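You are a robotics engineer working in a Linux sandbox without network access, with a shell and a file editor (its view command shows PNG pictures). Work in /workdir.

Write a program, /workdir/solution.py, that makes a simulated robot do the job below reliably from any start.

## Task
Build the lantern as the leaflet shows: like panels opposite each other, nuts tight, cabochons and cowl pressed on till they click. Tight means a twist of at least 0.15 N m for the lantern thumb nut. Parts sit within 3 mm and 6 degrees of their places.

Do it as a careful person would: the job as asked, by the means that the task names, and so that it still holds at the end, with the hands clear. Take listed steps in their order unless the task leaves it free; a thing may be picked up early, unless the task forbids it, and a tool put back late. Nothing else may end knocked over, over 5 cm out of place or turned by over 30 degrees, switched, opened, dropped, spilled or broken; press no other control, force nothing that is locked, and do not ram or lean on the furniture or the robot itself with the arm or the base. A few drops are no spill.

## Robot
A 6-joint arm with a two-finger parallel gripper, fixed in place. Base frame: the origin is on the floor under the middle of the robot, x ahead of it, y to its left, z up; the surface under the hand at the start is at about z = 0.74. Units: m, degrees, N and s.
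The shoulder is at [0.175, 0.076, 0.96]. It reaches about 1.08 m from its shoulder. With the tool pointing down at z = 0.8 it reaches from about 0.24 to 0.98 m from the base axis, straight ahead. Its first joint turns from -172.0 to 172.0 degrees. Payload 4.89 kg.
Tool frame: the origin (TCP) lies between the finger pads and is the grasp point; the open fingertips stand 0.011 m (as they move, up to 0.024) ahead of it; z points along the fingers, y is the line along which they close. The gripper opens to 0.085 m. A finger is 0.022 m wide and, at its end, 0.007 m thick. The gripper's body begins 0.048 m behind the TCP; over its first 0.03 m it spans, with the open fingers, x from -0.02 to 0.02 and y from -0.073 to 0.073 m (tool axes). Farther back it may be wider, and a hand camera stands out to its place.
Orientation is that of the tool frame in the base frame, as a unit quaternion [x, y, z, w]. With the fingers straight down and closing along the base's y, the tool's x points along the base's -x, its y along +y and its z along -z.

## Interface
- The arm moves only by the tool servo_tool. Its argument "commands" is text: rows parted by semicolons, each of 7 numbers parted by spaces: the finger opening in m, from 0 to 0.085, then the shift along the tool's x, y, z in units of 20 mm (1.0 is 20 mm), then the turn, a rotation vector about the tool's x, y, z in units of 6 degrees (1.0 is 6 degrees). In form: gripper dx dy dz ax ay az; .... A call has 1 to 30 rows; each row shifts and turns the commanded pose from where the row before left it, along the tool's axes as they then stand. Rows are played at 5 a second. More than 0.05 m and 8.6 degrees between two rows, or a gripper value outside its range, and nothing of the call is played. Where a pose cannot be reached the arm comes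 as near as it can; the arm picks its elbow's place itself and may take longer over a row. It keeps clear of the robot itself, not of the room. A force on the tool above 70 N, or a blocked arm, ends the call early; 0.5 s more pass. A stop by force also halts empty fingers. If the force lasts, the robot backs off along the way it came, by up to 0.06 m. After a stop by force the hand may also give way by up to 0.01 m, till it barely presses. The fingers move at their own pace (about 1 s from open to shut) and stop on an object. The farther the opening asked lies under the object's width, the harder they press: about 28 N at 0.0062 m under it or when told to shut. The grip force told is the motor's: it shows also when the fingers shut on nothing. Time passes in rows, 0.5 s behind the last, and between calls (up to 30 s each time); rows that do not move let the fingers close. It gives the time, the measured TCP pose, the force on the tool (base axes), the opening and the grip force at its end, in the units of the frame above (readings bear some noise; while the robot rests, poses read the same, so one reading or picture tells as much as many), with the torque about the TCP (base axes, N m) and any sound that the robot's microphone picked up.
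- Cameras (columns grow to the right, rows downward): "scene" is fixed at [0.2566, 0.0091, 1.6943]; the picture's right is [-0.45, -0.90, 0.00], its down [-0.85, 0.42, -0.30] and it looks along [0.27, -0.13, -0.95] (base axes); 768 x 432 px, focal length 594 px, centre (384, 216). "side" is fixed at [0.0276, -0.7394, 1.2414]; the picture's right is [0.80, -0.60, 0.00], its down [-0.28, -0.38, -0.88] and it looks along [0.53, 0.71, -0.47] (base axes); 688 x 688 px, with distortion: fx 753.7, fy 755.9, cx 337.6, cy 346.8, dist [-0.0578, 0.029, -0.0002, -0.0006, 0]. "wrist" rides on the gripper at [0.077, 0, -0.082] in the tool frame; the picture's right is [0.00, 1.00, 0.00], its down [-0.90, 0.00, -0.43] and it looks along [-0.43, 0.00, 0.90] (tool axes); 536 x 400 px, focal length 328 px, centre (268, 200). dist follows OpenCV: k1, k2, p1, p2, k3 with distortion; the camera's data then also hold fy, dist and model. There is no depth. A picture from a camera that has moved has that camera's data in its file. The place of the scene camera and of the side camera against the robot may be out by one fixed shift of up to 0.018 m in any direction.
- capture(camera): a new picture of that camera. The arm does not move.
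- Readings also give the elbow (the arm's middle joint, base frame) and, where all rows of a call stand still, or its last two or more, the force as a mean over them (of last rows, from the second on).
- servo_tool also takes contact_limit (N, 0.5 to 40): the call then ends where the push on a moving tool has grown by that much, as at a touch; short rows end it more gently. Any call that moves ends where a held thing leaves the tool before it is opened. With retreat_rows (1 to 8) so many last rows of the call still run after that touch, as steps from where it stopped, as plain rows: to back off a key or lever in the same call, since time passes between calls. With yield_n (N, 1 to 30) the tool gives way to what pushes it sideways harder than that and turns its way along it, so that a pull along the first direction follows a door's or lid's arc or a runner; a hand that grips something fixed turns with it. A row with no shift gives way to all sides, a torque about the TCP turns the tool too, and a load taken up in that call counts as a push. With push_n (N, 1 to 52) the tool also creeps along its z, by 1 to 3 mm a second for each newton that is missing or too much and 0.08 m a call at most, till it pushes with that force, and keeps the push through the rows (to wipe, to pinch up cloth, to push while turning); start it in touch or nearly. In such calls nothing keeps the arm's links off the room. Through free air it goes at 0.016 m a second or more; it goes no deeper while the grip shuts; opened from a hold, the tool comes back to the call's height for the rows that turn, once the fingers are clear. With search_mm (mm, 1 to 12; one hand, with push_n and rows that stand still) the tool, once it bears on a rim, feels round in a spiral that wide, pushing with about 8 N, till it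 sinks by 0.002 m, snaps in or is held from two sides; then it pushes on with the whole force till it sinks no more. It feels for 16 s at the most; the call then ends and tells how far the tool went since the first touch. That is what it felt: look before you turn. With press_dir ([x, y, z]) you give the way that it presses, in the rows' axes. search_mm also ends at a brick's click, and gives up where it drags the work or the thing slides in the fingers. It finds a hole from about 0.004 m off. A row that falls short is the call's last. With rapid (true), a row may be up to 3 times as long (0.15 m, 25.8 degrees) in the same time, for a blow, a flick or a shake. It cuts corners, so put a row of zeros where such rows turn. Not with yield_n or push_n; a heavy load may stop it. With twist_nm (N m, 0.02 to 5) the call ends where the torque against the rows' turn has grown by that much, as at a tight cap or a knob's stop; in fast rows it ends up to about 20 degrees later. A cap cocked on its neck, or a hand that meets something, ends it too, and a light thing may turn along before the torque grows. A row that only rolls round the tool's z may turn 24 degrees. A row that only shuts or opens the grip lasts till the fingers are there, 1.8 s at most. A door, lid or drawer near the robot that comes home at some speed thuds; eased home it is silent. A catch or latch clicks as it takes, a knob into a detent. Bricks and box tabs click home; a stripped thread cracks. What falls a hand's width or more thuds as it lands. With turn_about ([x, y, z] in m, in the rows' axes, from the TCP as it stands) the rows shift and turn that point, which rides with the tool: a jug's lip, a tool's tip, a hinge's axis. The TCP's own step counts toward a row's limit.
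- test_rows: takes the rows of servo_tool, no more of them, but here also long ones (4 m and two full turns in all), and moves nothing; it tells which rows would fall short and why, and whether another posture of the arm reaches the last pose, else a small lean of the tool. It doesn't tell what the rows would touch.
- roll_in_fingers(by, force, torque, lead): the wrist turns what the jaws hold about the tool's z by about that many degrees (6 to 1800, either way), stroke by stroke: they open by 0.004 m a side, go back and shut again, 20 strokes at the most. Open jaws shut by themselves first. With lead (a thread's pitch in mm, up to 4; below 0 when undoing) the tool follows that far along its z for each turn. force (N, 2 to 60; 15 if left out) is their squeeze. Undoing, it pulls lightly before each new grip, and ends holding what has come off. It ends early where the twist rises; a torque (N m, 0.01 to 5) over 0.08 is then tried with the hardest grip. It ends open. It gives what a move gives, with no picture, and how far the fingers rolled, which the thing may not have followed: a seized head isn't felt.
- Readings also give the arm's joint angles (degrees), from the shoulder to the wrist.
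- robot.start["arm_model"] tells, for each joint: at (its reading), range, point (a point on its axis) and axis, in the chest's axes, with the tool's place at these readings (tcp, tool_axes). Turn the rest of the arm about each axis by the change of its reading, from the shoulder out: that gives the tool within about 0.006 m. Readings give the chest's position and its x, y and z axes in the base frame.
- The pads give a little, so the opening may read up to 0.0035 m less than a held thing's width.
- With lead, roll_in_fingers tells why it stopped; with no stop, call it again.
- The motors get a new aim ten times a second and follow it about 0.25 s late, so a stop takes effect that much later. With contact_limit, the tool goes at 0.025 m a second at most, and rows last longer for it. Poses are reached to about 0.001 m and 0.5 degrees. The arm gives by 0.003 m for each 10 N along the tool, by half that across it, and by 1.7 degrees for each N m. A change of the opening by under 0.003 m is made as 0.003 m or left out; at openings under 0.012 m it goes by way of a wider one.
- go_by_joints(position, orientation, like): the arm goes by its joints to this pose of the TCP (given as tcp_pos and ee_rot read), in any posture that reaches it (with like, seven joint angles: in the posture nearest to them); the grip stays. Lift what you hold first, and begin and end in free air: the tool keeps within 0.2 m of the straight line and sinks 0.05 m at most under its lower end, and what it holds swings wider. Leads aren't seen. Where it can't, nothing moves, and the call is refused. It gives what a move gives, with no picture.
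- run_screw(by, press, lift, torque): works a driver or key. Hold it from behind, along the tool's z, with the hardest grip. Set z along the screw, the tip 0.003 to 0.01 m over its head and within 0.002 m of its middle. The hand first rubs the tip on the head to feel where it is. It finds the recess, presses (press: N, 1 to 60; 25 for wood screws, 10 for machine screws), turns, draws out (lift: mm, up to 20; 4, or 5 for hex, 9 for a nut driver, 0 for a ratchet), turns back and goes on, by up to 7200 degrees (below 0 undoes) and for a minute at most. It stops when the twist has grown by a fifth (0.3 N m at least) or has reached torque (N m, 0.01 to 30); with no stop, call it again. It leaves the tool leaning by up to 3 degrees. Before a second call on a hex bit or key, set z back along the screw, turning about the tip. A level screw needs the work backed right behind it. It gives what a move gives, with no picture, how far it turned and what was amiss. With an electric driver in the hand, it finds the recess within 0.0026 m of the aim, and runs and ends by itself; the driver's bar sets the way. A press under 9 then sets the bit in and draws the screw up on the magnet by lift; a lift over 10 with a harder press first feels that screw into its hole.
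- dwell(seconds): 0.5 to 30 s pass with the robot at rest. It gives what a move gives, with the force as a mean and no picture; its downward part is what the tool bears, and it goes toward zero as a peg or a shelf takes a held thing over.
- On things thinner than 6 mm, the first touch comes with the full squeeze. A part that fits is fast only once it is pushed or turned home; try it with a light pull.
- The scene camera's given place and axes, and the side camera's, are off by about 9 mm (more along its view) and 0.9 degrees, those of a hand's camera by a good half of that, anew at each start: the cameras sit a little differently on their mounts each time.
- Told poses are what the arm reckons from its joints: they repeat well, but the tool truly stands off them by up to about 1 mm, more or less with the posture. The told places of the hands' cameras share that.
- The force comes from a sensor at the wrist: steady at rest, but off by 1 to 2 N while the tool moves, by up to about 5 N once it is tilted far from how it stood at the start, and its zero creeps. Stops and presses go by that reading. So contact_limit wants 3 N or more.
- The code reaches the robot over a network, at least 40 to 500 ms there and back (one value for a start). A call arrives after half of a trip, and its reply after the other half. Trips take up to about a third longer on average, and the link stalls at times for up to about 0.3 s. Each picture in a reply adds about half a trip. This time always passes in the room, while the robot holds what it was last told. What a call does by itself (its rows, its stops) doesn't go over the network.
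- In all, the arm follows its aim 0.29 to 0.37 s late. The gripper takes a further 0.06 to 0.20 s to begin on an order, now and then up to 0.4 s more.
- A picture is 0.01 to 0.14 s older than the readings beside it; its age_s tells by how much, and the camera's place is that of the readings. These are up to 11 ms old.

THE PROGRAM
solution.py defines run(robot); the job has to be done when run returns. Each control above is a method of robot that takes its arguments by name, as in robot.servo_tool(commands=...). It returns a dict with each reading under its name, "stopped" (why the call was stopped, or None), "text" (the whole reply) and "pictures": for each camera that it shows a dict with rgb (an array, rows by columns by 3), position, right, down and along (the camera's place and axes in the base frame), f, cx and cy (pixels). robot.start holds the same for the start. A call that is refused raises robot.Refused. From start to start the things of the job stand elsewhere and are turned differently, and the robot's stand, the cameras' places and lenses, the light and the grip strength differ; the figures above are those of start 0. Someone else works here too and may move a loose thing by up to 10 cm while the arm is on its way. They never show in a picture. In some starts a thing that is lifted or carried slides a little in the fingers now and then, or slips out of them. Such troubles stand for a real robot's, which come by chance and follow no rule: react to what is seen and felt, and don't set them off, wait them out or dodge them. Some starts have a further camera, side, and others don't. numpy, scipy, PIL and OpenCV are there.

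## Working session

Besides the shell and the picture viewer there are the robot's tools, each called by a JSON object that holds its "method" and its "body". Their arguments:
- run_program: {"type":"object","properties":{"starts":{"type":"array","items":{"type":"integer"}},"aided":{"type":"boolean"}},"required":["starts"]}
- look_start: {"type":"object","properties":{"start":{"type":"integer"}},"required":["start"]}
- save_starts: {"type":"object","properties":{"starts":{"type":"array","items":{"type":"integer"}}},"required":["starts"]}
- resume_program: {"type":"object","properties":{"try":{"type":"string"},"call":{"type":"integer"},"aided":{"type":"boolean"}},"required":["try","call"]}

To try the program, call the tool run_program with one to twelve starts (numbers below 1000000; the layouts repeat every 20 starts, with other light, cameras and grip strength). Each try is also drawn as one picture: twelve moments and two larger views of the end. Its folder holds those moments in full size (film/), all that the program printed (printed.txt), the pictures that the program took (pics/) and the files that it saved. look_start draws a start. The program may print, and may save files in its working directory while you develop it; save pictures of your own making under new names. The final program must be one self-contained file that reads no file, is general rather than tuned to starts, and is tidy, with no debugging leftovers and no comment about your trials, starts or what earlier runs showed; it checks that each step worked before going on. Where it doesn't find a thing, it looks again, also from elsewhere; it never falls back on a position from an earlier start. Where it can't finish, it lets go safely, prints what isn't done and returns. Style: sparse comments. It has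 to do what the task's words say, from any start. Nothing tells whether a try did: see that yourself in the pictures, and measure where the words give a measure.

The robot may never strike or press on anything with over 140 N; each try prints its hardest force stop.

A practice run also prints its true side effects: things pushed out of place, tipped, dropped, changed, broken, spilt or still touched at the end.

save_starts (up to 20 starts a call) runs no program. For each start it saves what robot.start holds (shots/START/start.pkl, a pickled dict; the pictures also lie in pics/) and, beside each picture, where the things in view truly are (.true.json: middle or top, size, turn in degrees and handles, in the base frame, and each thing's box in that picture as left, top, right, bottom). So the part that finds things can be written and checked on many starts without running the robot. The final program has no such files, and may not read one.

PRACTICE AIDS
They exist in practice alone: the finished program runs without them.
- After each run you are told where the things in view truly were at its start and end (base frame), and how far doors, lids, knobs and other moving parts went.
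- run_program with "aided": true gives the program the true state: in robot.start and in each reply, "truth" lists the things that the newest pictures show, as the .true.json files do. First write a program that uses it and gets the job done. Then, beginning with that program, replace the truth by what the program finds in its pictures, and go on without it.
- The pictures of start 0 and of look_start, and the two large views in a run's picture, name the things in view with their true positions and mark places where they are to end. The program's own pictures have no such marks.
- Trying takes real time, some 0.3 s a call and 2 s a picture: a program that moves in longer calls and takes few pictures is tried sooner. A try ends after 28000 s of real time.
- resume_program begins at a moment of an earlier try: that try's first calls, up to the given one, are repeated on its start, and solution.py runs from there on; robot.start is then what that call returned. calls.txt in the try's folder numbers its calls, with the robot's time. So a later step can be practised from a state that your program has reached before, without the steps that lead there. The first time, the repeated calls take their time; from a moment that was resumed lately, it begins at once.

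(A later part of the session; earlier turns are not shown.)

```bash
cd /workdir/w; ls; wc -l src/*.py; cat src/e_job.py
```

```text
a.png
ann.py
b.png
build.sh
col.py
dev.py
dev2.py
dump.py
g1.py
geo.py
m0.png
m1.png
m2.png
m3.png
mm.py
mont.py
mount0.pkl
mounts.pkl
par0.pkl
src
src_011
t1.py
t10.py
t11.py
t12.py
t13.py
t14.py
t15.py
t2.py
t3.py
t4.py
t5.py
t6.py
t7.py
t8.py
t9.py
x_side.py
xlib.py
  204 src/a_shapes.py
  242 src/b_vision.py
  242 src/c_find.py
  163 src/d_arm.py
  597 src/e_job.py
    6 src/z_dev.py
 1454 total
# ---------------------------------------------------------------- the job

# width: between the pads; tips: the fingertips' height over the foot; waist: the height of the middle of the band
# that the pads hold; seat: the foot's height over the base plate; lead: how far over its seat it begins to go in;
# loose: how far over its seat it rests before it is fastened.
Fit = namedtuple('Fit', 'name width tips waist seat lead loose')
FITS = {'cup': Fit('candle cup', 44, 11.5, 15, 12, 10, 0),
        'light': Fit('tea light', 38, 9.5, 8, 24, 8, 0),
        'post': Fit('post', 16, 56, 66, -4, 103, 0),
        'panel': Fit('panel', 1.2, 57, 68, 0, 84, 0),
        'roof': Fit('roof', 42, 6, 14, 84, 15, 0),
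        'nut': Fit('thumb nut', 24, 2, 9, 86, 13, 6),
        'cabochon': Fit('cabochon', 16, 4, 6, 86.5, 4, 1.2),
        'cowl': Fit('cowl', 48, 3, 9.5, 101.2, 6.5, 1.4)}
SYMMETRY = {'post': 90, 'panel': 180, 'roof': 90}
TILTS = (-27, 66)
TIGHT = 0.22  # N m
SLIDE = 26  # the most that a part can slide in the fingers and still be held
GRIPS = np.array([(aside, 0, depth) for depth in (10, 7, 5, 3.5, 2, 0.5) for aside in (0, -3.5, 3.5, -6.5, 6.5)])
FLOOR = Shape('green', [box(900, 900, -50, 0)])


def seat(kind, xy=(0, 0), yaw=0, metal=None):
    place = Thing(kind, [*xy, FITS[kind].seat], turn('z', yaw))
    place.metal = metal
    return place


def leaflet_steps():
    steps = [seat('cup'), seat('light')] + [seat('post', c * ROD_PITCH) for c in CORNERS]
    steps += [seat('panel', SIDES[i] * ROD_PITCH, 90 * (i + 1), ('brass', 'copper')[i % 2]) for i in (0, 2, 1, 3)]
    steps += [seat('roof')] + [seat('nut', CORNERS[i] * ROD_PITCH) for i in (0, 2, 1, 3)]
    return steps + [seat('cabochon', s * RING_PITCH) for s in SIDES] + [seat('cowl')]


class Builder:
    def __init__(self, robot):
        self.arm = Arm(robot)
        self.bench = Bench()
        self.steps = leaflet_steps()
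        self.held = self.held_width = self.taken_at = None
        self.last_seen = None
        self.setbacks = 0

    # ---- getting about

    def obstacles(self, than=None):
        return self.bench.others(than) + self.bench.scenery

    def floor(self):
        return Thing('table', [500, 0, self.bench.table], None, FLOOR)

    def target(self, place):
        return place.carried_by(self.bench.base.pos, self.bench.base.rot)

    def in_hand(self):
        return self.held.carried_by(self.arm.pos, self.arm.rot)

    def cruising_height(self, rot):
        """The TCP height at which the hand and what it holds pass over everything."""
        lowest = Thing('hand', np.zeros(3), rot, swept_hand(16, 85)).bottom
        if self.held:
            hanging = self.held.carried_by(np.zeros(3), rot)
            lowest = min(lowest, hanging.bottom - np.clip(hanging.top - lowest - 10, 0, 20))
        return max([t.top for t in self.bench.others()] + [self.bench.table]) + 14 - lowest

    def rise(self):
        arm = self.arm
        z = self.cruising_height(arm.aim_rot)
        if arm.aim[2] < z - 1:
            arm.move([*arm.aim[:2], z], step=25)

    def travel(self, pos, rot):
        """Goes over the things to pos, or to above it if it lies too low."""
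        arm = self.arm
        self.rise()
        z = max(self.cruising_height(rot), self.cruising_height(DOWN))
        if arm.aim[2] < z - 4:
            arm.move([*arm.aim[:2], z])
        arm.swing(np.array([*pos[:2], max(z, pos[2])]), rot)

    def view_of(self, point, distance, yaw, tilt=0, aside=0):
        rot, scenery = tool(yaw, tilt), self.bench.scenery
        pos = point - rot @ (CAMERA_AT + distance * CAMERA_ALONG + [0, aside, 0])
        for _ in range(20):
            if clearance(Thing('hand', pos, rot, swept_hand(85, 85)), scenery) > 25 and wrist_fits(pos, rot, scenery):
                break
            pos[:2] += 15 * np.sign(500 - norm(pos[:2])) * pos[:2] / norm(pos[:2])
        self.travel(pos, rot)
        return self.arm.look()

    def views_around(self, point, distance):
        self.arm.opening = 85
        yaws = (65, 0, -75) if tool_angles(self.arm.aim_rot)[0] > 0 else (-75, 0, 65)
        return [self.view_of(point, distance, yaw) for yaw in yaws]

    # ---- looking

    def sweep(self, shift):
        arm, views = self.arm, []
        arm.opening = 85
        height = self.bench.table + 340
        arm.move([*arm.aim[:2], height])
        stations = [(y + 45 * shift, (i + shift) % 2) for i, y in enumerate(range(-540, 200, 120))]
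        for y, far in stations[::1 if arm.aim[1] < -200 else -1]:
            arm.swing(np.array([420 + 170 * far, y, height]), tool(0, 18 * far))
            views.append(arm.look())
        return views

    def find_base(self):
        for shift in range(3):
            views = self.sweep(shift)
            base = self.bench.find_base(views)
            if base:
                return base, views
        raise Setback('the lantern base was not found')

    def survey(self):
        bench = self.bench
        bench.base, views = self.find_base()
        bench.scenery = find_leaflet(views, bench.table)
        views += [self.view_of(bench.base.pos + 30 * UP, *station) for station in (
            (270, 0, 20, 60), (230, 70, 0, -30), (230, 0, -14), (230, -80, 0, 30), (320, -110, 12))]
        bench.base = calibrate(bench.base, views)
        log('mount', self.arm.mount, bench.base.pos, heading(bench.base.rot))
        bench.table = bench.base.pos[2] - PLATE
        bench.scenery = find_leaflet(views, bench.table)
        bench.map_table(views)
        for kind in ('roof', 'post', 'panel', 'cowl', 'cup', 'light', 'nut', 'cabochon'):
            bench.take_stock(kind, views, self.missing(kind))
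        posts = [t.pos for t in bench.loose if t.kind == 'post']
        if posts and bench.trays and self.missing('post') + self.missing('panel'):
            rack = min(bench.trays, key=lambda t: norm(t.pos - posts[0]))
            views = self.views_around(rack.pos + 30 * UP, 300)
            for kind in ('post', 'panel'):
                bench.take_stock(kind, views, self.missing(kind))

    def missing(self, kind):
        return sum(s.kind == kind for s in self.steps) - sum(t.kind == kind for t in self.bench.loose)

    def part_for(self, place):
        """A loose part for the place. Looks round where one went missing and, if none is known, all over the table."""
        bench, kind = self.bench, place.kind
        if self.last_seen is not None and self.missing(kind):
            views = self.views_around(np.array([*self.last_seen[:2], bench.table + TRAY]), 280)
            bench.take_stock(kind, views, self.missing(kind))
        self.last_seen = None
        for shift in range(4):
            parts = [t for t in bench.loose if t.kind == kind and t.metal == place.metal]
            if parts:
                return min(parts, key=lambda t: (t.tilt > 8, norm(t.pos - bench.base.pos)))
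            if shift < 3:
                views = self.sweep(shift)
                bench.map_table(views)
                bench.take_stock(kind, views, self.missing(kind))
        raise Setback(f'no {FITS[kind].name} was found')

    def track_lantern(self, views, others=()):
        """Brings the lantern's pose up to date. Returns whether it is about where it was thought to be."""
        bench = self.bench
        whole = bench.whole()
        others = [*others, *bench.loose, *bench.trays]
        if sum(len(view.edges_of(whole, others)[0]) for view in views) < 150:
            return True
        seen = refine(whole, views, others, [1, 1, 0, 0, 0, 1], (4, 2.5, 1.5, 1.2))
        edges = scan(seen, views, others, np.zeros((1, 3)))[0][0]
        log('  lantern', seen.pos, heading(seen.rot), (seen.pos - whole.pos)[:2], round(wrap(heading(seen.rot) - heading(whole.rot)), 2), round(edges, 2))
        if edges > 0.36:
            bench.base = bench.base.at(seen.pos, seen.rot)
        return edges > 0.36

    def find_lantern(self):
        """Finds the lantern again after it has been moved."""
        bench, arm = self.bench, self.arm
        whole, shifts = bench.whole(), grid(120, 2.5)
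        views = [self.view_of(whole.pos + 40 * UP, 380, yaw) for yaw in (-40, 0, 40)]
        others = [self.held.carried_by(view.hand.pos, view.hand.rot) for view in views if self.held]
        guesses = [whole.at(whole.pos, turn('z', a) @ whole.rot) for a in range(-45, 45, 3)]
        best = max(((edges.max(), guess.at(guess.pos + shifts[edges.argmax()])) for guess in guesses
                    for edges in scan(guess, views, bench.loose + others, shifts)[:1]), key=lambda b: b[0])[1]
        bench.base = bench.base.at(best.pos, best.rot)
        if not self.track_lantern(views, others):
            bench.base = bench.base.at(whole.pos, whole.rot)
            raise Setback('the lantern was not found')

    def part_at(self, place, views):
        """The part that the views show at the place or a little over it, if any."""
        part, rises = self.target(place), np.arange(-1, min(FITS[place.kind].lead, SLIDE) + 2, 0.5)
        merits = merit(*scan(part, views, self.bench.others(), rises[:, None] * UP)[:2]) - 0.002 * rises
        log('  in place', rises[merits.argmax()], round(merits.max(), 2), round(merits[2], 2))
        return part.at(part.pos + rises[merits.argmax()] * UP) if merits.max() > 0.3 else None

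    def inspect(self, place):
        """Looks at the place from one side, and from all round if that leaves a doubt."""
        arm, target = self.arm, self.target(place)
        arm.opening = max(arm.opening, 60)
        rot = tool(tool_angles(arm.aim_rot)[0])
        self.travel([*target.pos[:2], target.top + 75] + rot @ [10, 45, 0], rot)
        views = [arm.look()]
        part = self.part_at(place, views) if self.track_lantern(views, [target]) else None
        if part and self.is_seated(part, place):
            return part
        views = self.views_around(target.middle, 220)
        if not self.track_lantern(views):
            self.find_lantern()
        return self.part_at(place, views)

    def is_seated(self, part, place):
        return part.pos[2] - self.target(place).pos[2] < 2.5

    def confirm(self, part, views):
        """Brings a loose part's pose up to date."""
        bench = self.bench
        others = bench.others(part)
        guesses = [part.at(part.pos, turn('z', a) @ part.rot) for a in (range(-24, 25, 6) if part.kind == 'post' else [0])]
        seen = bench.settle(best_of(guesses, views, others, grid(4, 0.8))[0], views, others)
        good = min(score(seen, [view], others) for view in views)
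        log('  confirm', part.kind, seen.pos, seen.pos - part.pos, round(seen.tilt, 1), round(wrap(heading(seen.rot), 90), 1), round(good, 2))
        if good < 0.36:
            self.lose(part, 'is not where it was')
        if part in bench.loose:
            seen = bench.way_up(seen, views, others)
        part.pos, part.rot = seen.pos, seen.rot
        if part.tilt > 8:
            raise Setback(f'the {FITS[part.kind].name} does not stand upright')

    def lose(self, part, why):
        if part in self.bench.loose:
            self.bench.loose.remove(part)
        self.last_seen = part.pos
        raise Setback(f'the {FITS[part.kind].name} {why}')

    # ---- taking

    def grasps(self, part):
        """Ways to take an upright part from above, as the hand's pose and opening, best first."""
        fit = FITS[part.kind]
        if part.kind in ('post', 'panel'):
            yaws, waist = wrap(heading(part.rot) + np.arange(0, 360, SYMMETRY[part.kind])), 5
        else:
            yaws, waist = range(-165, 166, 15), fit.waist
        pos = np.array([*part.world(waist * UP)[:2], part.pos[2] + fit.tips + tip_reach(fit.width)])
        obstacles = [t for t in self.obstacles(part) if t.top > part.pos[2] + fit.tips - 1]
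        found = []
        for yaw, spare in product(yaws, (12,) if part.kind == 'panel' else (12, 6)):
            room = clearance(Thing('hand', pos, tool(yaw), swept_hand(fit.width, fit.width + spare)), obstacles)
            if room > 1 and wrist_fits(pos, tool(yaw), self.bench.scenery):
                cost = abs(yaw - wrap(heading(self.bench.base.rot), 90)) / 30 - min(room, 7) - spare / 5
                found.append((cost, pos, tool(yaw), fit.width + spare))
        return [g[1:] for g in sorted(found, key=lambda g: g[0])]

    def close_on(self, part, pos, width, tolerance):
        """Lowers the open hand from just over a part to pos and grips."""
        arm, opening = self.arm, self.arm.opening
        if arm.follow([(pos + 5 * UP, 5), (pos, 2.5)], contact_limit=6):
            self.lose(part, 'was in the way of the fingers')
        log('  at grasp', arm.pos - pos, tool_angles(arm.rot), opening)
        arm.set_opening(width - 16)
        if not max(0.5, width - 3 * tolerance) < arm.width < width + tolerance:
            log('  width', arm.width)
            arm.set_opening(opening)
            self.lose(part, 'did not come between the fingers')
        self.held, self.held_width = part.seen_from(arm.pos, arm.rot), arm.width
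        self.taken_at = pos, arm.aim_rot
        if part in self.bench.loose:
            self.bench.loose.remove(part)

    def pick(self, part):
        arm, fit = self.arm, FITS[part.kind]

        def plan():
            grasps = self.grasps(part)
            if not grasps:
                raise Setback(f'there is no room to take the {fit.name}')
            arm.opening = grasps[0][2]
            return grasps[0][:2]

        pos, rot = plan()
        above = part.top + 10 + tip_reach(fit.width)
        views = []
        # A panel seen edge on tells little, so it is looked at from either side.
        for station in [(20, 55, 0), (20, -55, 0)] if part.kind == 'panel' else [(0, 0, -70)]:
            self.travel(pos + rot @ station, rot)
            views.append(arm.look())
        self.confirm(part, views)
        pos, rot = plan()
        if part.kind == 'panel' or abs(tool_angles(rot)[0] - tool_angles(arm.aim_rot)[0]) > 5:
            self.travel(pos, rot)
        if part.kind != 'panel':
            arm.creep([*pos[:2], above], rot)
            self.confirm(part, views + [arm.look()])
            pos, rot = plan()
            if abs(tool_angles(rot)[0] - tool_angles(arm.aim_rot)[0]) > 5:
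                self.travel(pos, rot)
        arm.creep([*pos[:2], above - 4], rot)
        self.close_on(part, pos, fit.width, 1.3)
        self.square_up()

    def square_up(self):
        """The closing pads centre a part and set its faces along them."""
        part = self.held
        x = part.world(FITS[part.kind].waist * UP)[0]
        self.held = part.at([x, 0, part.pos[2]], DOWN @ turn('z', heading(DOWN @ part.rot) * (part.kind == 'roof')))
        log('  held', self.held.pos, self.arm.width, self.arm.reading['grasp_force'])

    def lift(self):
        self.arm.move(self.arm.aim + 14 * UP, step=5, contact_limit=12)
        self.rise()

    def holding(self):
        return self.held is not None and max(0.5, self.held_width - 6, self.arm.opening) < self.arm.width < self.held_width + 4

    def check_hold(self, view):
        """Finds out whether the held part is still there, and how far it has slid."""
        if not self.holding():
            self.lose(self.in_hand(), 'left the fingers')
        if self.held.kind == 'panel':
            return
        part, others, slides = self.in_hand(), self.bench.others(), np.arange(-3, SLIDE, 0.5)
        edges = scan(part, [view], others, -slides[:, None] * UP)[0]
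        slide = slides[edges.argmax()]
        log('  hold', round(edges[6], 2), slide, round(edges.max(), 2))
        if abs(slide) > 1.6 and edges.max() > edges[slides == 0][0] + 0.05:
            part = refine(part.at(part.pos - slide * UP), [view], others, [0.1, 0.1, 2, 0, 0, 0])
            self.held = part.seen_from(self.arm.pos, self.arm.rot)
            log('  SLID', self.held.pos)

    def let_go(self):
        arm = self.arm
        if arm.opening < arm.width + 1:
            arm.set_opening(arm.width + 9)
        self.held = None
        arm.move(arm.aim + 30 * UP, step=10)

    def set_down(self, pos, rot):
        arm = self.arm
        self.travel(pos, rot)
        arm.follow([(pos + 8 * UP, 5), (pos - 3 * UP, 1.5)], contact_limit=4)
        self.last_seen = self.in_hand().middle
        log('  set down', self.last_seen, tool_angles(rot), arm.pos - pos, arm.width)
        self.let_go()

    # ---- parts that lie badly

    def turns(self, part):
        """Ways to hold and turn a part, as the hand's yaw and its tilt before and after, best first."""
        axis, options = part.rot[:, 2], []
        rests = [t for t in (0, *LOOKS[part.kind][2]) if t < part.tilt - 15]
        for yaw in wrap(np.degrees(np.arctan2(axis[1], axis[0])) + np.arange(0, 360, 15)):
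            across = tool(yaw)[:, 1]
            askew = np.degrees(np.arcsin(min(1, abs(across @ axis))))
            lean = np.degrees(np.arctan2(np.cross(UP, axis) @ across, axis[2]))
            tilts = {*TILTS, -18, -8, 0, 10, 20, 30, 40, 50, 58, np.clip(round(lean), *TILTS)}
            for tilt, end in product(tilts, tilts):
                costs = [200 + min(askew, 90 - askew) / 3] * (end == tilt)
                for rest in rests if askew < 6 else []:
                    short = abs(abs(wrap(lean + end - tilt)) - rest)
                    # The cup can't stand on its peg, so it has to come upright in an upright hand.
                    if part.kind == 'cup' and rest == 0:
                        costs += [short] * (end == 0 and short < 4)
                    elif short < (4 if part.kind == 'post' else 18):
                        costs.append(rest + short)
                if costs:
                    options.append((min(costs) + abs(tilt) / 8 + abs(end) / 8 + abs(yaw) / 30, yaw, tilt, end))
        return [option[1:] for option in sorted(options)]

    def turning_grasps(self, part):
        """Ways to take a part that is tipped or hemmed in, with the tilt at which to set it down, best first."""
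        waist, obstacles = part.world(FITS[part.kind].waist * UP), self.obstacles(part) + [self.floor()]
        for yaw, tilt, end in self.turns(part):
            rot, after = tool(yaw, tilt), tool(0, end)
            span = (part.world(part.shape.corners) - waist) @ rot[:, 1]
            width = round(np.ptp(span))
            if width > 76 or not wrist_fits(waist, rot, obstacles):
                continue
            middle = waist + rot @ [0, (span.max() + span.min()) / 2, -tip_reach(width)]
            hand = Thing('hand', middle, rot, swept_hand(width, width + 8))
            turned = part.seen_from(middle, rot).carried_by(middle, after)
            # The fingers have to stay off the table, both in taking the part and in setting it down.
            gaps = np.minimum(hand.bottom - part.bottom + GRIPS @ rot[2],
                              hand.at(middle, after).bottom - turned.bottom + GRIPS @ after[2])
            for shift in GRIPS[gaps > 1] if (gaps > 1).any() and clearance(hand, obstacles) > -6 else []:
                if clearance(hand.at(middle + rot @ shift), obstacles) > 1:
                    log('  turning', round(part.tilt), yaw, tilt, end, shift, width)
                    yield middle + rot @ shift, rot, width, end
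                    break

    def free_spot(self, tilt):
        """The hand's pose that sets the held part down on a bare piece of the table."""
        bench, margin = self.bench, self.held.shape.reach + 38
        cells = FIELD[::8, ::8][bench.elbow_room[::8, ::8] > margin]
        for xy in cells[np.argsort(norm(cells - self.arm.aim[:2]))]:
            if any(t.distance(np.array([[*xy, t.bottom + 4]]))[0] < margin for t in self.obstacles()):
                continue
            for yaw in (0, -30, 30, -60, 60, -90, 90):
                rot = tool(yaw, tilt)
                part = self.held.carried_by(np.zeros(3), rot)
                pos = np.array([*(xy - part.middle[:2]), bench.table - part.bottom])
                behind = pos[:2] - np.outer([70, 140, 210], rot[:2, 2])
                index = ((behind - FIELD[0, 0]) / CELL).astype(int).clip(0, np.array(FIELD.shape[:2]) - 1)
                if (bench.elbow_room[index[:, 0], index[:, 1]].min() > 25
                        and wrist_fits(pos, rot, self.obstacles() + [self.floor()])
                        and clearance(Thing('hand', pos, rot, swept_hand(16, 85)), self.obstacles()) > 12):
                    return pos, rot
        raise Setback('there is no free spot on the table')

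    def stand_up(self, part):
        """Moves a part to a free spot, turned as near to upright as one grip allows. An upright cup is kept in hand."""
        arm, bench = self.arm, self.bench
        views = self.views_around(part.middle, 200)
        bench.loose.remove(part)
        seen, good = bench.identify(part.kind, part.middle[:2], views, bench.others(), 6)
        log('  close look', seen and seen.pos, seen and seen.tilt, good)
        if good < 0.36:
            self.lose(part, 'is not where it was')
        seen.metal = part.metal
        bench.loose.append(seen)
        if seen.tilt < 8 and self.grasps(seen):
            return
        # After a setback another grasp is tried.
        grasps = list(islice(self.turning_grasps(seen), self.setbacks + 1))
        if not grasps:
            raise Setback(f'there is no room to take the {FITS[part.kind].name}')
        pos, rot, width, end = grasps[-1]
        arm.opening = width + 8
        self.travel(pos, rot)
        arm.creep(pos + (seen.top - seen.bottom + 8) * UP, rot)
        self.close_on(seen, pos, width, 4)
        if seen.kind == 'cup' and self.held.carried_by(pos, DOWN).tilt < 8:
            self.square_up()
        else:
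            self.lift()
            self.set_down(*self.free_spot(end))

    def fetch(self, place):
        for _ in range(6):
            part = self.part_for(place)
            if part.tilt > 8 or not self.grasps(part):
                self.stand_up(part)
            else:
                self.pick(part)
            if self.held:
                return self.lift()
        raise Setback(f'the {FITS[place.kind].name} would not stand upright')

    # ---- putting in

    def pose_for(self, place):
        """The hand's pose that puts the held part at its place."""
        target, width = self.target(place), FITS[place.kind].width
        if place.kind in SYMMETRY:
            yaws = tool_angles(target.rot @ self.held.rot.T)[0] + np.arange(0, 360, SYMMETRY[place.kind])
        else:
            yaws = heading(target.rot) + np.arange(0, 360, 45)
        found = []
        for yaw in wrap(yaws):
            rot = tool(yaw)
            pos = target.pos - rot @ self.held.pos
            hand = Thing('hand', pos, rot, swept_hand(width, width + 9))
            room = clearance(hand, [t for t in self.obstacles() if t.top > hand.bottom - 1])
            cost = abs(yaw - tool_angles(self.arm.aim_rot)[0]) / 45 + abs(yaw) / 90 - min(room, 10)
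            found.append((cost + 50 * (not wrist_fits(pos, rot, self.bench.scenery)), pos, rot))
        return min(found, key=lambda f: f[0])[1:]

    def height_over(self, place):
        return self.in_hand().pos[2] - self.target(place).pos[2]

    def bring(self, place):
        """Brings the held part to just over its place."""
        arm, fit = self.arm, FITS[place.kind]
        for _ in range(3):
            pos, rot = self.pose_for(place)
            self.travel(pos + (fit.lead + 23) * UP, rot)
            view = arm.look()
            self.check_hold(view)
            if self.track_lantern([view], [self.in_hand()]):
                break
            self.find_lantern()
        pos, rot = self.pose_for(place)
        arm.swing(np.array([*pos[:2], arm.aim[2]]), rot) if abs(tool_angles(rot)[0] - tool_angles(arm.aim_rot)[0]) > 5 else None
        arm.creep(pos + (fit.lead + (24 if place.kind == 'panel' else 6)) * UP, rot)
        log('  over', arm.pos - pos, tool_angles(rot))

    def lower(self, place):
        """Lowers the held part till it touches, slowly where it goes in and where it comes to rest."""
        arm, fit = self.arm, FITS[place.kind]
        last = height = self.height_over(place)
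        legs, end, xy = [], fit.loose - 3, arm.aim[:2]
        for z, step in ((fit.lead + 3, 3), (fit.lead - 5, 1.5), (fit.loose + 7, 5), (end, 1.5)):
            if max(z, end) < last - 0.5:
                last = max(z, end)
                legs.append((np.array([*xy, arm.pos[2] - height + last]), step))
        stopped = arm.follow(legs, contact_limit=6) if legs else None
        log('  lowered', round(self.height_over(place), 1), arm.pos[:2] - xy, arm.force, (stopped or '')[:50], arm.heard)

    def has_arrived(self, place):
        fit = FITS[place.kind]
        if not self.holding():
            self.lose(self.in_hand(), 'left the fingers')
        if self.height_over(place) > fit.loose + 1.8:
            self.check_hold(self.arm.look())
        return self.height_over(place) < fit.loose + 1.8

    def insert(self, place):
        self.arm.heard = ''
        for _ in range(3):
            self.lower(place)
            # How far a panel has slid can't be seen in the hand; it is judged once the hand is off it.
            if self.has_arrived(place) or place.kind == 'panel' and self.height_over(place) < SLIDE and not self.setbacks:
                return
            self.arm.push(8, search_mm=3)
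        if not self.has_arrived(place) and not (place.kind == 'panel' and self.height_over(place) < SLIDE):
            raise Setback(f'the {FITS[place.kind].name} did not go in')

    def tighten(self):
        if not any(self.arm.screw(TIGHT) for _ in range(4)):
            raise Setback('the thumb nut did not come tight')

    def press(self, place):
        """Presses till a click is heard; without one, a light pull tells whether the part is fast."""
        arm = self.arm
        for force, options in ((17, {}), (24, {}), (30, {'search_mm': 2.5})):
            arm.push(force, **options)
            log('  height', self.height_over(place), arm.force)
            if 'snap' in arm.heard or 'click' in arm.heard:
                return
        if not arm.follow([(arm.aim + 5 * UP, 1)], contact_limit=4) or not self.holding():
            raise Setback(f'the {FITS[place.kind].name} did not click')

    # ---- the whole

    def recover(self):
        """Backs the hand out. A part that turns out to be stuck is let go, not pulled."""
        arm = self.arm
        if self.held and not self.holding():
            self.last_seen = self.in_hand().pos
            self.held = None
        arm.move(arm.aim + 3 * UP)
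        if arm.follow([(arm.aim + 15 * UP, 3)], contact_limit=8) and self.held:
            self.let_go()
        self.rise()

    def fit(self, place):
        """Does one step. After a setback it goes on from whatever it then finds at the place."""
        self.setbacks, tried, fastened = 0, False, False
        for _ in range(9):
            try:
                part = self.inspect(place) if tried and not self.held else None
                if part and self.is_seated(part, place) and (fastened or not FITS[place.kind].loose):
                    return
                if part:
                    self.pick(part)
                else:
                    if tried and not self.held:
                        self.last_seen, tried = self.target(place).pos, False
                    if not self.held:
                        self.fetch(place)
                    self.bring(place)
                tried, fastened = True, False
                self.insert(place)
                if place.kind == 'nut':
                    self.tighten()
                elif FITS[place.kind].loose:
                    self.press(place)
                fastened = True
                self.let_go()
            except Setback as setback:
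                print('Setback:', setback)
                log('SETBACK', setback, self.arm.reading['t'])
                self.setbacks += 1
                self.recover()
        raise Setback(f'the {FITS[place.kind].name} could not be fitted')

    def build(self):
        self.survey()
        while self.steps:
            log('==', self.steps[0].kind, self.arm.reading['t'])
            self.fit(self.steps[0])
            self.bench.fitted.append(self.steps.pop(0))

    def withdraw(self):
        """Puts a held part back where it was taken and clears the hand."""
        self.recover()
        if self.held:
            self.set_down(*self.taken_at)
        self.rise()


def run(robot):
    builder = Builder(robot)
    for stage in (builder.build, builder.withdraw):
        try:
            stage()
        except Setback as setback:
            print('Stopped:', setback)
    left = [FITS[step.kind].name for step in builder.steps]
    print('Not fitted: ' + ', '.join(left) if left else 'The lantern is built.')
```

```bash
cd /workdir/w; cat src/a_shapes.py src/b_vision.py
```

```text
"""Builds the lantern kit, guided by the wrist camera and the wrist force.

Lengths are in mm, angles in degrees and forces in N, except at the robot's interface.
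"""
from collections import namedtuple
from functools import cache
from itertools import islice, product

import cv2
import numpy as np
from scipy.optimize import least_squares
from scipy.spatial import ConvexHull
from scipy.spatial.transform import Rotation

UP = np.array([0.0, 0.0, 1.0])
CORNERS = np.array([(1, 1), (-1, 1), (-1, -1), (1, -1)], float)
SIDES = np.array([(1, 0), (0, 1), (-1, 0), (0, -1)], float)


def turn(axis, angle):
    return Rotation.from_euler(axis, angle, degrees=True).as_matrix()


def twist(vector):
    return Rotation.from_rotvec(vector, degrees=True).as_matrix()


def heading(rot):
    return np.degrees(np.arctan2(rot[1, 0], rot[0, 0]))


def wrap(angle, period=360):
    return (angle + period / 2) % period - period / 2


def norm(v):
    return np.linalg.norm(v, axis=-1)


# ---------------------------------------------------------------- shapes

def edge(a, b, left, right):
    """Rows of point, tangent and the normals of the two faces that meet there."""
    n = max(1, round(norm(b - a) / 2))
    points = a + (b - a) * (np.arange(n)[:, None] + 0.5) / n
    return np.hstack([points, np.tile([*(b - a) / norm(b - a), *left, *right], (n, 1))])


def ring(radius, z, at=(0, 0), n=32):
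    a = (np.arange(n) + 0.5) * 2 * np.pi / n
    return np.column_stack([at[0] + radius * np.cos(a), at[1] + radius * np.sin(a), np.full(n, z)])


def mark(loop, facing=UP):
    """The outline of a hole or a pocket in a face."""
    return np.vstack([edge(a, b, facing, facing) for a, b in zip(loop, np.roll(loop, 1, 0))])


def moved_edges(edges, pose):
    return np.hstack([pose.world(edges[:, :3]), (edges[:, 3:].reshape(-1, 3) @ pose.rot.T).reshape(-1, 9)])


class Solid:
    """A convex solid."""

    def __init__(self, corners):
        self.corners = np.array(corners, float)
        hull = ConvexHull(self.corners)
        normals = hull.equations[:, :3]
        self.planes = np.unique(hull.equations.round(5), axis=0)
        self.edges = np.vstack([
            edge(*self.corners[np.delete(hull.simplices[i], k)], normals[i], normals[j])
            for i, row in enumerate(hull.neighbors) for k, j in enumerate(row)
            if j > i and normals[i] @ normals[j] < 0.9999])
        self.middle = self.corners.mean(0)
        self.reach = norm(self.corners - self.middle).max()

    def moved(self, pose):
        return Solid(pose.world(self.corners))

    def distance(self, points):
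        return (points @ self.planes[:, :3].T + self.planes[:, 3]).max(1)

    def hides(self, points, eye, grow):
        ray = eye - points
        hidden = norm(np.cross(ray, self.middle - points)) < (self.reach + grow) * norm(ray)
        height = points[hidden] @ self.planes[:, :3].T + self.planes[:, 3] - grow
        slope = ray[hidden] @ self.planes[:, :3].T + 1e-9
        t = -height / slope
        hidden[hidden] = np.where(slope < 0, t, 0).max(1).clip(0) < np.where(slope > 0, t, 1).min(1)
        return hidden


def block(x, y, z):
    return Solid([(a, b, c) for a in x for b in y for c in z])


def box(half_x, half_y, z0, z1):
    return block((-half_x, half_x), (-half_y, half_y), (z0, z1))


def lathe(*profile, at=(0, 0), n=32):
    return Solid(np.vstack([ring(r, z, at, n) for r, z in profile]))


class Shape:
    def __init__(self, colour, solids, marks=()):
        self.colour = colour
        self.solids, self.marks = solids, list(marks)
        self.edges = np.vstack([s.edges for s in solids] + self.marks)
        self.corners = np.vstack([s.corners for s in solids])
        self.skin = self.edges[np.unique(self.edges[:, :3] // 2.5, axis=0, return_index=True)[1], :3]
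        self.middle = (self.corners.min(0) + self.corners.max(0)) / 2
        self.reach = norm(self.corners - self.middle).max()
        main = solids[0]
        picks = main.edges[np.linspace(0, len(main.edges) - 1, 60).astype(int), :3]
        self.inside = main.middle + (picks - main.middle) * np.resize([0.8, 0.55, 0.7], 60)[:, None]


def dome(radius, height, z, start):
    angles = np.radians(np.arange(start, 86, 21))
    return lathe(*zip(radius * np.cos(angles), z + height * np.sin(angles)), n=24)


ROD_PITCH, RING_PITCH = 45, 44
PLATE, TRAY, SOCKET = 14, 14, 10
SHAPES = {
    'base': Shape('brass', [box(62.1, 62.1, -PLATE, -0.6), lathe((13, -0.6), (13, 21.9))]
                  + [lathe((2.9, -0.6), (2.9, 98.9), at=c * ROD_PITCH, n=12) for c in CORNERS],
                  [mark(ring(5, 21.9, n=16))] + [mark(ring(13.3, -0.6, c * ROD_PITCH, 4)) for c in CORNERS]),
    'cup': Shape('copper', [lathe((21.9, 10), (21.9, 19.6)), lathe((4.8, 0), (4.8, 10), n=12)], [mark(ring(20, 19.6))]),
    'light': Shape('white', [lathe((18.8, 0), (18.8, 15.6))]),
    'post': Shape('black', [box(8, 8, 0, 88)]),
    'panel': Shape('metal', [box(39.5, 0.6, 0, 83)]),
    'roof': Shape('copper', [box(58, 58, 0, 2), lathe((20.6, 2), (20.6, 22.7))],
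                  [mark(ring(17, 22.7))] + [mark(ring(3.6, 2, c * ROD_PITCH, 12)) for c in CORNERS]),
    'nut': Shape('brass', [lathe((12, 4), (12, 14)), lathe((6.8, 0), (6.8, 4), n=20)],
                 [mark(ring(3.2, 14, n=12)), mark(ring(3.2, 0, n=12), -UP)]),
    'cabochon': Shape('blue', [dome(7.1, 3.7, 11.3, 0), lathe((8, 0), (8, 11.2), n=24)]),
    'cowl': Shape('brass', [lathe((23.8, 5.8), (23.8, 13.4), (3, 25.5)), lathe((16.8, 0), (16.8, 5.8)),
                            dome(6.8, 6.8, 31, -84)]),
}


class Thing:
    """A shape at a pose."""

    def __init__(self, kind, pos, rot=None, shape=None):
        self.kind = kind
        self.shape = shape or SHAPES[kind]
        self.pos = np.array(pos, float)
        self.rot = np.eye(3) if rot is None else rot
        self.metal = None

    def at(self, pos, rot=None):
        return Thing(self.kind, pos, self.rot if rot is None else rot, self.shape)

    def carried_by(self, pos, rot):
        return self.at(pos + rot @ self.pos, rot @ self.rot)

    def seen_from(self, pos, rot):
        return self.at((self.pos - pos) @ rot, rot.T @ self.rot)

    def world(self, points):
        return points @ self.rot.T + self.pos

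    def local(self, points):
        return (points - self.pos) @ self.rot

    @property
    def middle(self):
        return self.world(self.shape.middle)

    @property
    def tilt(self):
        return np.degrees(np.arccos(np.clip(self.rot[2, 2], -1, 1)))

    @property
    def bottom(self):
        return self.world(self.shape.corners)[:, 2].min()

    @property
    def top(self):
        return self.world(self.shape.corners)[:, 2].max()

    def hides(self, points, eye, grow):
        points, eye = self.local(points), self.local(eye)
        return np.any([s.hides(points, eye, grow) for s in self.shape.solids], axis=0)

    def distance(self, points):
        return np.min([s.distance(self.local(points)) for s in self.shape.solids], axis=0)

    def outline(self, eye):
        """Points and tangents of the edges that show from eye."""
        e = self.shape.edges
        sight = self.local(eye) - e[:, :3]
        left, right = (sight * e[:, 6:9]).sum(1) > 0, (sight * e[:, 9:]).sum(1) > 0
        bend = (e[:, 6:9] * e[:, 9:]).sum(1)
        e = e[(left != right) | (left & ((bend < 0.6) | (bend > 0.99995)))]
        points, tangents = self.world(e[:, :3]), e[:, 3:6] @ self.rot.T
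        shown = ~self.hides(points, eye, -0.2)
        return points[shown], tangents[shown]


# ---------------------------------------------------------------- the hand

CAMERA_AT = np.array([77.0, 0.0, -82.0])
CAMERA_ALONG = np.array([-0.43, 0.0, 0.903])
DOWN = np.diag([-1.0, 1.0, -1.0])


def tip_reach(opening):
    """How far the fingertips stand ahead of the TCP; they swing on a parallelogram."""
    return np.sqrt(57.5 ** 2 - (opening / 2 - 5.5) ** 2) - 33


def tool(yaw, tilt=0):
    """The tool's axes; a tilt over 0 raises the camera's side."""
    return turn('z', yaw) @ DOWN @ turn('y', tilt)


def finger_corners(inner, outer):
    tip, y = tip_reach(inner), outer / 2
    parts = [(11, [(inner / 2, tip), (y + 7.5, tip), (y + 7.5, tip - 46), (inner / 2, tip - 46)]),
             (9, [(y + 6, tip - 13), (y + 9, tip - 15), (y + 14, tip - 38), (y + 6, tip - 46)]),
             (19, [(y + 4, tip - 48), (y + 20, tip - 40), (y + 27, tip - 46), (73, -48), (73, -80), (y + 4, -80)])]
    return [np.array([(x, side * y, z) for x in (-half, half) for y, z in outline])
            for half, outline in parts for side in (1, -1)]


@cache
def fingers(opening):
    return Shape('black', [Solid(c) for c in finger_corners(opening, opening)])


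@cache
def swept_hand(inner, outer):
    """The room that the hand takes up as it comes in along its z and closes from outer to inner."""
    solids = [Solid(np.vstack([c, c - 60 * UP])) for c in finger_corners(inner, outer)]
    return Shape('black', solids + [box(20, 73, -110, -48), lathe((62, -330), (62, -120), (40, -72), n=12),
                                    block((30, 100), (-32, 32), (-130, -62))])


def clearance(hand, things):
    gaps = [50]
    for thing in things:
        if norm(thing.middle - hand.middle) < thing.shape.reach + hand.shape.reach:
            gaps.append(hand.distance(thing.world(thing.shape.skin)).min())
            gaps.append(thing.distance(hand.world(hand.shape.corners)).min())
    return min(gaps)


# ---------------------------------------------------------------- pictures

def colour_classes(rgb):
    r, g, b = np.moveaxis(cv2.GaussianBlur(rgb, (0, 0), 0.7) + 6, 2, 0)
    red, blue, light = np.log(r / g), np.log(b / g), np.maximum(np.maximum(r, g), b)
    dark = light < 42
    copper = ~dark & ((red > 0.34 - 0.11 * blue) | ((r > 235) & (red > 0.12) & (red > -0.8 * blue)))
    brass = ~dark & ~copper & (((red > 0.05) & ((blue < -1.25) | (g - b > 62))) | ((r > 238) & (blue < -0.12)))
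    green = (red < -0.1) & (blue < 0.05) & (light > 20)
    classes = dict(copper=copper, brass=brass, metal=brass | copper, green=green, black=dark & ~green,
                   white=(light > 70) & (red > -0.09) & (red < 0.16) & (abs(blue) < 0.22),
                   blue=(blue > 0.2) & (red < -0.1) & (b > 28),
                   wood=~dark & ~copper & ~brass & (red > 0.08) & (blue < -0.2))
    return {name: mask.astype(np.uint8) for name, mask in classes.items()}


def sample(image, uv, how=cv2.INTER_LINEAR):
    uv = np.asarray(uv, np.float32)
    if not uv.size:
        return np.zeros(uv.shape[:-1] + image.shape[2:], image.dtype)
    flat = uv.reshape(-1, uv.shape[-2], 2)
    return cv2.remap(image, flat, None, how).reshape(uv.shape[:-1] + image.shape[2:])


class View:
    """A wrist picture. mount corrects the camera's told place (mm) and axes (degrees)."""

    def __init__(self, picture, mount, hand):
        self.mount, self.hand = mount, hand
        self.told_eye = 1000 * np.array(picture['position'])
        self.told_axes = Rotation.from_matrix(np.array([picture[k] for k in ('right', 'down', 'along')]).T).as_matrix()
        self.focal = picture['f']
        self.centre = np.array([picture['cx'], picture['cy']]) - 0.5
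        rgb = np.asarray(picture['rgb'], np.float32)
        self.size = np.array(rgb.shape[1::-1])
        self.colours = colour_classes(rgb)
        self.tone = 16 * np.sqrt(cv2.GaussianBlur(rgb, (0, 0), 0.6) + 12)
        gx, gy = (cv2.Sobel(self.tone, -1, *order, scale=1 / 8) for order in ((1, 0), (0, 1)))
        xx, yy, xy = (cv2.GaussianBlur(p.sum(2), (0, 0), 0.6) for p in (gx * gx, gy * gy, gx * gy))
        self.grain = np.dstack([xx - yy, 2 * xy]) / (xx + yy + 30)[..., None]

    def camera(self, mount=None):
        mount = self.mount if mount is None else mount
        return self.told_eye + self.told_axes @ mount[:3], self.told_axes @ twist(mount[3:])

    def project(self, points, mount=None):
        eye, axes = self.camera(mount)
        q = (points - eye) @ axes
        return self.centre + self.focal * q[..., :2] / q[..., 2:].clip(1)

    def shows(self, points, others=()):
        uv, eye = self.project(points), self.camera()[0]
        shown = ((uv > 3) & (uv < self.size - 4)).all(1)
        for other in (self.hand, *others):
            ray = eye - points[shown]
            if (norm(np.cross(ray, other.middle - points[shown])) < other.shape.reach * norm(ray)).any():
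                shown[shown] = ~other.hides(points[shown], eye, 0.4)
        return shown

    def edges_of(self, thing, others=()):
        """The thing's visible edge points, with their pixels and their normals in the picture."""
        points, tangents = thing.outline(self.camera()[0])
        uv = self.project(points)
        keep = np.unique((uv // 2.5) @ [1, 4096], return_index=True)[1]
        keep = keep[self.shows(points[keep], others)]
        points, uv = points[keep], uv[keep]
        along = self.project(points + 0.1 * tangents[keep]) - uv
        return points, uv, along[:, ::-1] * [1, -1] / (norm(along)[:, None] + 1e-9)

    def agreement(self, uv, normals):
        """How well the picture's edges at uv run across the normals, from -1 to 1."""
        nx, ny = normals.T
        return (sample(self.grain, uv) * np.column_stack([nx * nx - ny * ny, 2 * nx * ny])).sum(-1)

    def nearest_edges(self, uv, normals, reach):
        steps = np.arange(-reach - 1, reach + 1.01, 0.25)
        line = uv[:, None] + steps[:, None] * normals[:, None]
        along = normals[:, None, ::-1] * [1, -1]
        profile = sum(sample(self.tone, line + k * along, cv2.INTER_CUBIC) for k in (-1, 0, 1)) / 3
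        rise, steps = norm(profile[:, 6:] - profile[:, :-6]), steps[4:-4]
        peak = (rise[:, 1:-1] >= rise[:, :-2]) & (rise[:, 1:-1] > rise[:, 2:])
        merit = peak * rise[:, 1:-1] * np.exp(-0.5 * (steps / reach) ** 2)
        best = merit.argmax(1)
        return uv + steps[best, None] * normals, merit.max(1) > 5


# ---------------------------------------------------------------- fitting

def refine(thing, views, others, slack, reaches=(2.5, 1.5, 1.2), mount=None):
    """Lays the thing's edges on the pictures' edges.

    slack is how far the pose may be out: shifts along and turns about the base frame's axes, 0 for fixed.
    If the cameras' mount is given, it is fitted too, in place.
    """
    slack = np.concatenate([slack, np.zeros(6) if mount is None else [8, 8, 8, 1, 1, 1]])
    free, x = slack > 0, np.zeros(12)
    first_mount = views[0].mount.copy()

    def posed(x):
        rot = twist(x[3:6])
        return thing.at(thing.middle + x[:3] + rot @ (thing.pos - thing.middle), rot @ thing.rot)

    def misses(values):
        y = np.zeros(12)
        y[free] = values
        now = posed(y)
        return np.concatenate([((view.project(now.world(points), first_mount + y[6:]) - found) * normals).sum(1)
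                               for view, points, found, normals in matches])

    for reach in reaches:
        now, matches = posed(x), []
        for view in views:
            points, uv, normals = view.edges_of(now, others)
            if len(points):
                found, good = view.nearest_edges(uv, normals, reach)
                matches.append((view, now.local(points[good]), found[good], normals[good]))
        if sum(len(m[1]) for m in matches) < 12:
            break
        values = x[free]
        slopes = np.column_stack([misses(values + 0.01 * e) for e in np.eye(len(values))])
        miss = misses(values)
        slopes, step = (slopes - miss[:, None]) / 0.01, np.zeros(len(values))
        for _ in range(6):
            weighted = slopes.T / (1 + ((miss + slopes @ step) / (0.3 * reach)) ** 2)
            step = -np.linalg.solve(weighted @ slopes + np.diag(2 / slack[free] ** 2),
                                    weighted @ miss + 2 * values / slack[free] ** 2)
        x[free] = values + step
        if mount is not None:
            mount[:] = first_mount + x[6:]
    return posed(x)


def scan(thing, views, others, shifts):
    """Scores the thing at each of the shifts: its edges' agreement, its share of the right colour, the points used."""
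    edges, colour, count, inside_count = np.zeros(len(shifts)), np.zeros(len(shifts)), 0, 0
    for view in views:
        points, _, normals = view.edges_of(thing, others)
        stride = 1 + len(points) * len(shifts) // 150000
        if len(points):
            edges += stride * view.agreement(view.project(points[::stride] + shifts[:, None]), normals[::stride]).sum(1)
            count += len(points)
        inside = thing.world(thing.shape.inside)
        inside = inside[view.shows(inside, others)]
        if len(inside):
            colour += sample(view.colours[thing.shape.colour], view.project(inside + shifts[:, None]),
                             cv2.INTER_NEAREST).sum(1)
            inside_count += len(inside)
    return edges / (count + 10), colour / (inside_count + 1), count


def merit(edges, colour):
    return edges * np.minimum(1, 0.2 + 1.1 * colour)


def score(thing, views, others):
    edges, colour, _ = scan(thing, views, others, np.zeros((1, 3)))
    return merit(edges, colour)[0]


def grid(reach, step):
    a = np.arange(-round(reach / step), round(reach / step) + 1) * step
    shifts = np.stack(np.meshgrid(a, a, [0.0]), -1).reshape(-1, 3)
    return shifts[norm(shifts) <= reach + 1e-6]


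def best_of(guesses, views, others, shifts, keep=1):
    """The best few of the guesses, each at its best shift."""
    ranked = []
    for guess in guesses:
        merits = merit(*scan(guess, views, others, shifts)[:2])
        ranked.append((merits.max(), guess.at(guess.pos + shifts[merits.argmax()])))
    return [thing for _, thing in sorted(ranked, key=lambda r: -r[0])[:keep]]


def calibrate(base, views):
    """Fits the camera's mount to views of the base from several sides. Returns the base's pose."""
    mount, marks, sightings = views[0].mount, base.shape.corners[::5], []
    for view in views:
        if view.shows(base.world(marks)).mean() > 0.7:
            guess = best_of([base.at(base.pos, turn('z', a) @ base.rot) for a in (-1.5, 0, 1.5)], [view], [], grid(36, 1.5))[0]
            seen = refine(guess, [view], [], [3, 3, 10, 1, 1, 1], (8, 6, 4, 2.5, 1.5))
            if score(seen, [view], []) > 0.3:
                sightings.append((view, view.project(seen.world(marks))))

    def misses(x):
        points = base.at(base.pos + x[:3], turn('z', x[3]) @ base.rot).world(marks)
        return np.concatenate([(v.project(points, x[4:]) - uv).ravel() for v, uv in sightings] + [x[4:7] / 2, x[7:] * 4])

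    x = least_squares(misses, np.r_[0, 0, 0, 0, mount], loss='soft_l1').x
    mount[:] = x[4:]
    base = base.at(base.pos + x[:3], turn('z', x[3]) @ base.rot)
    return refine(base, views, [], [2, 2, 2, 0, 0, 1], (2.5, 1.5, 1.2, 1.2, 1.2), mount)
```

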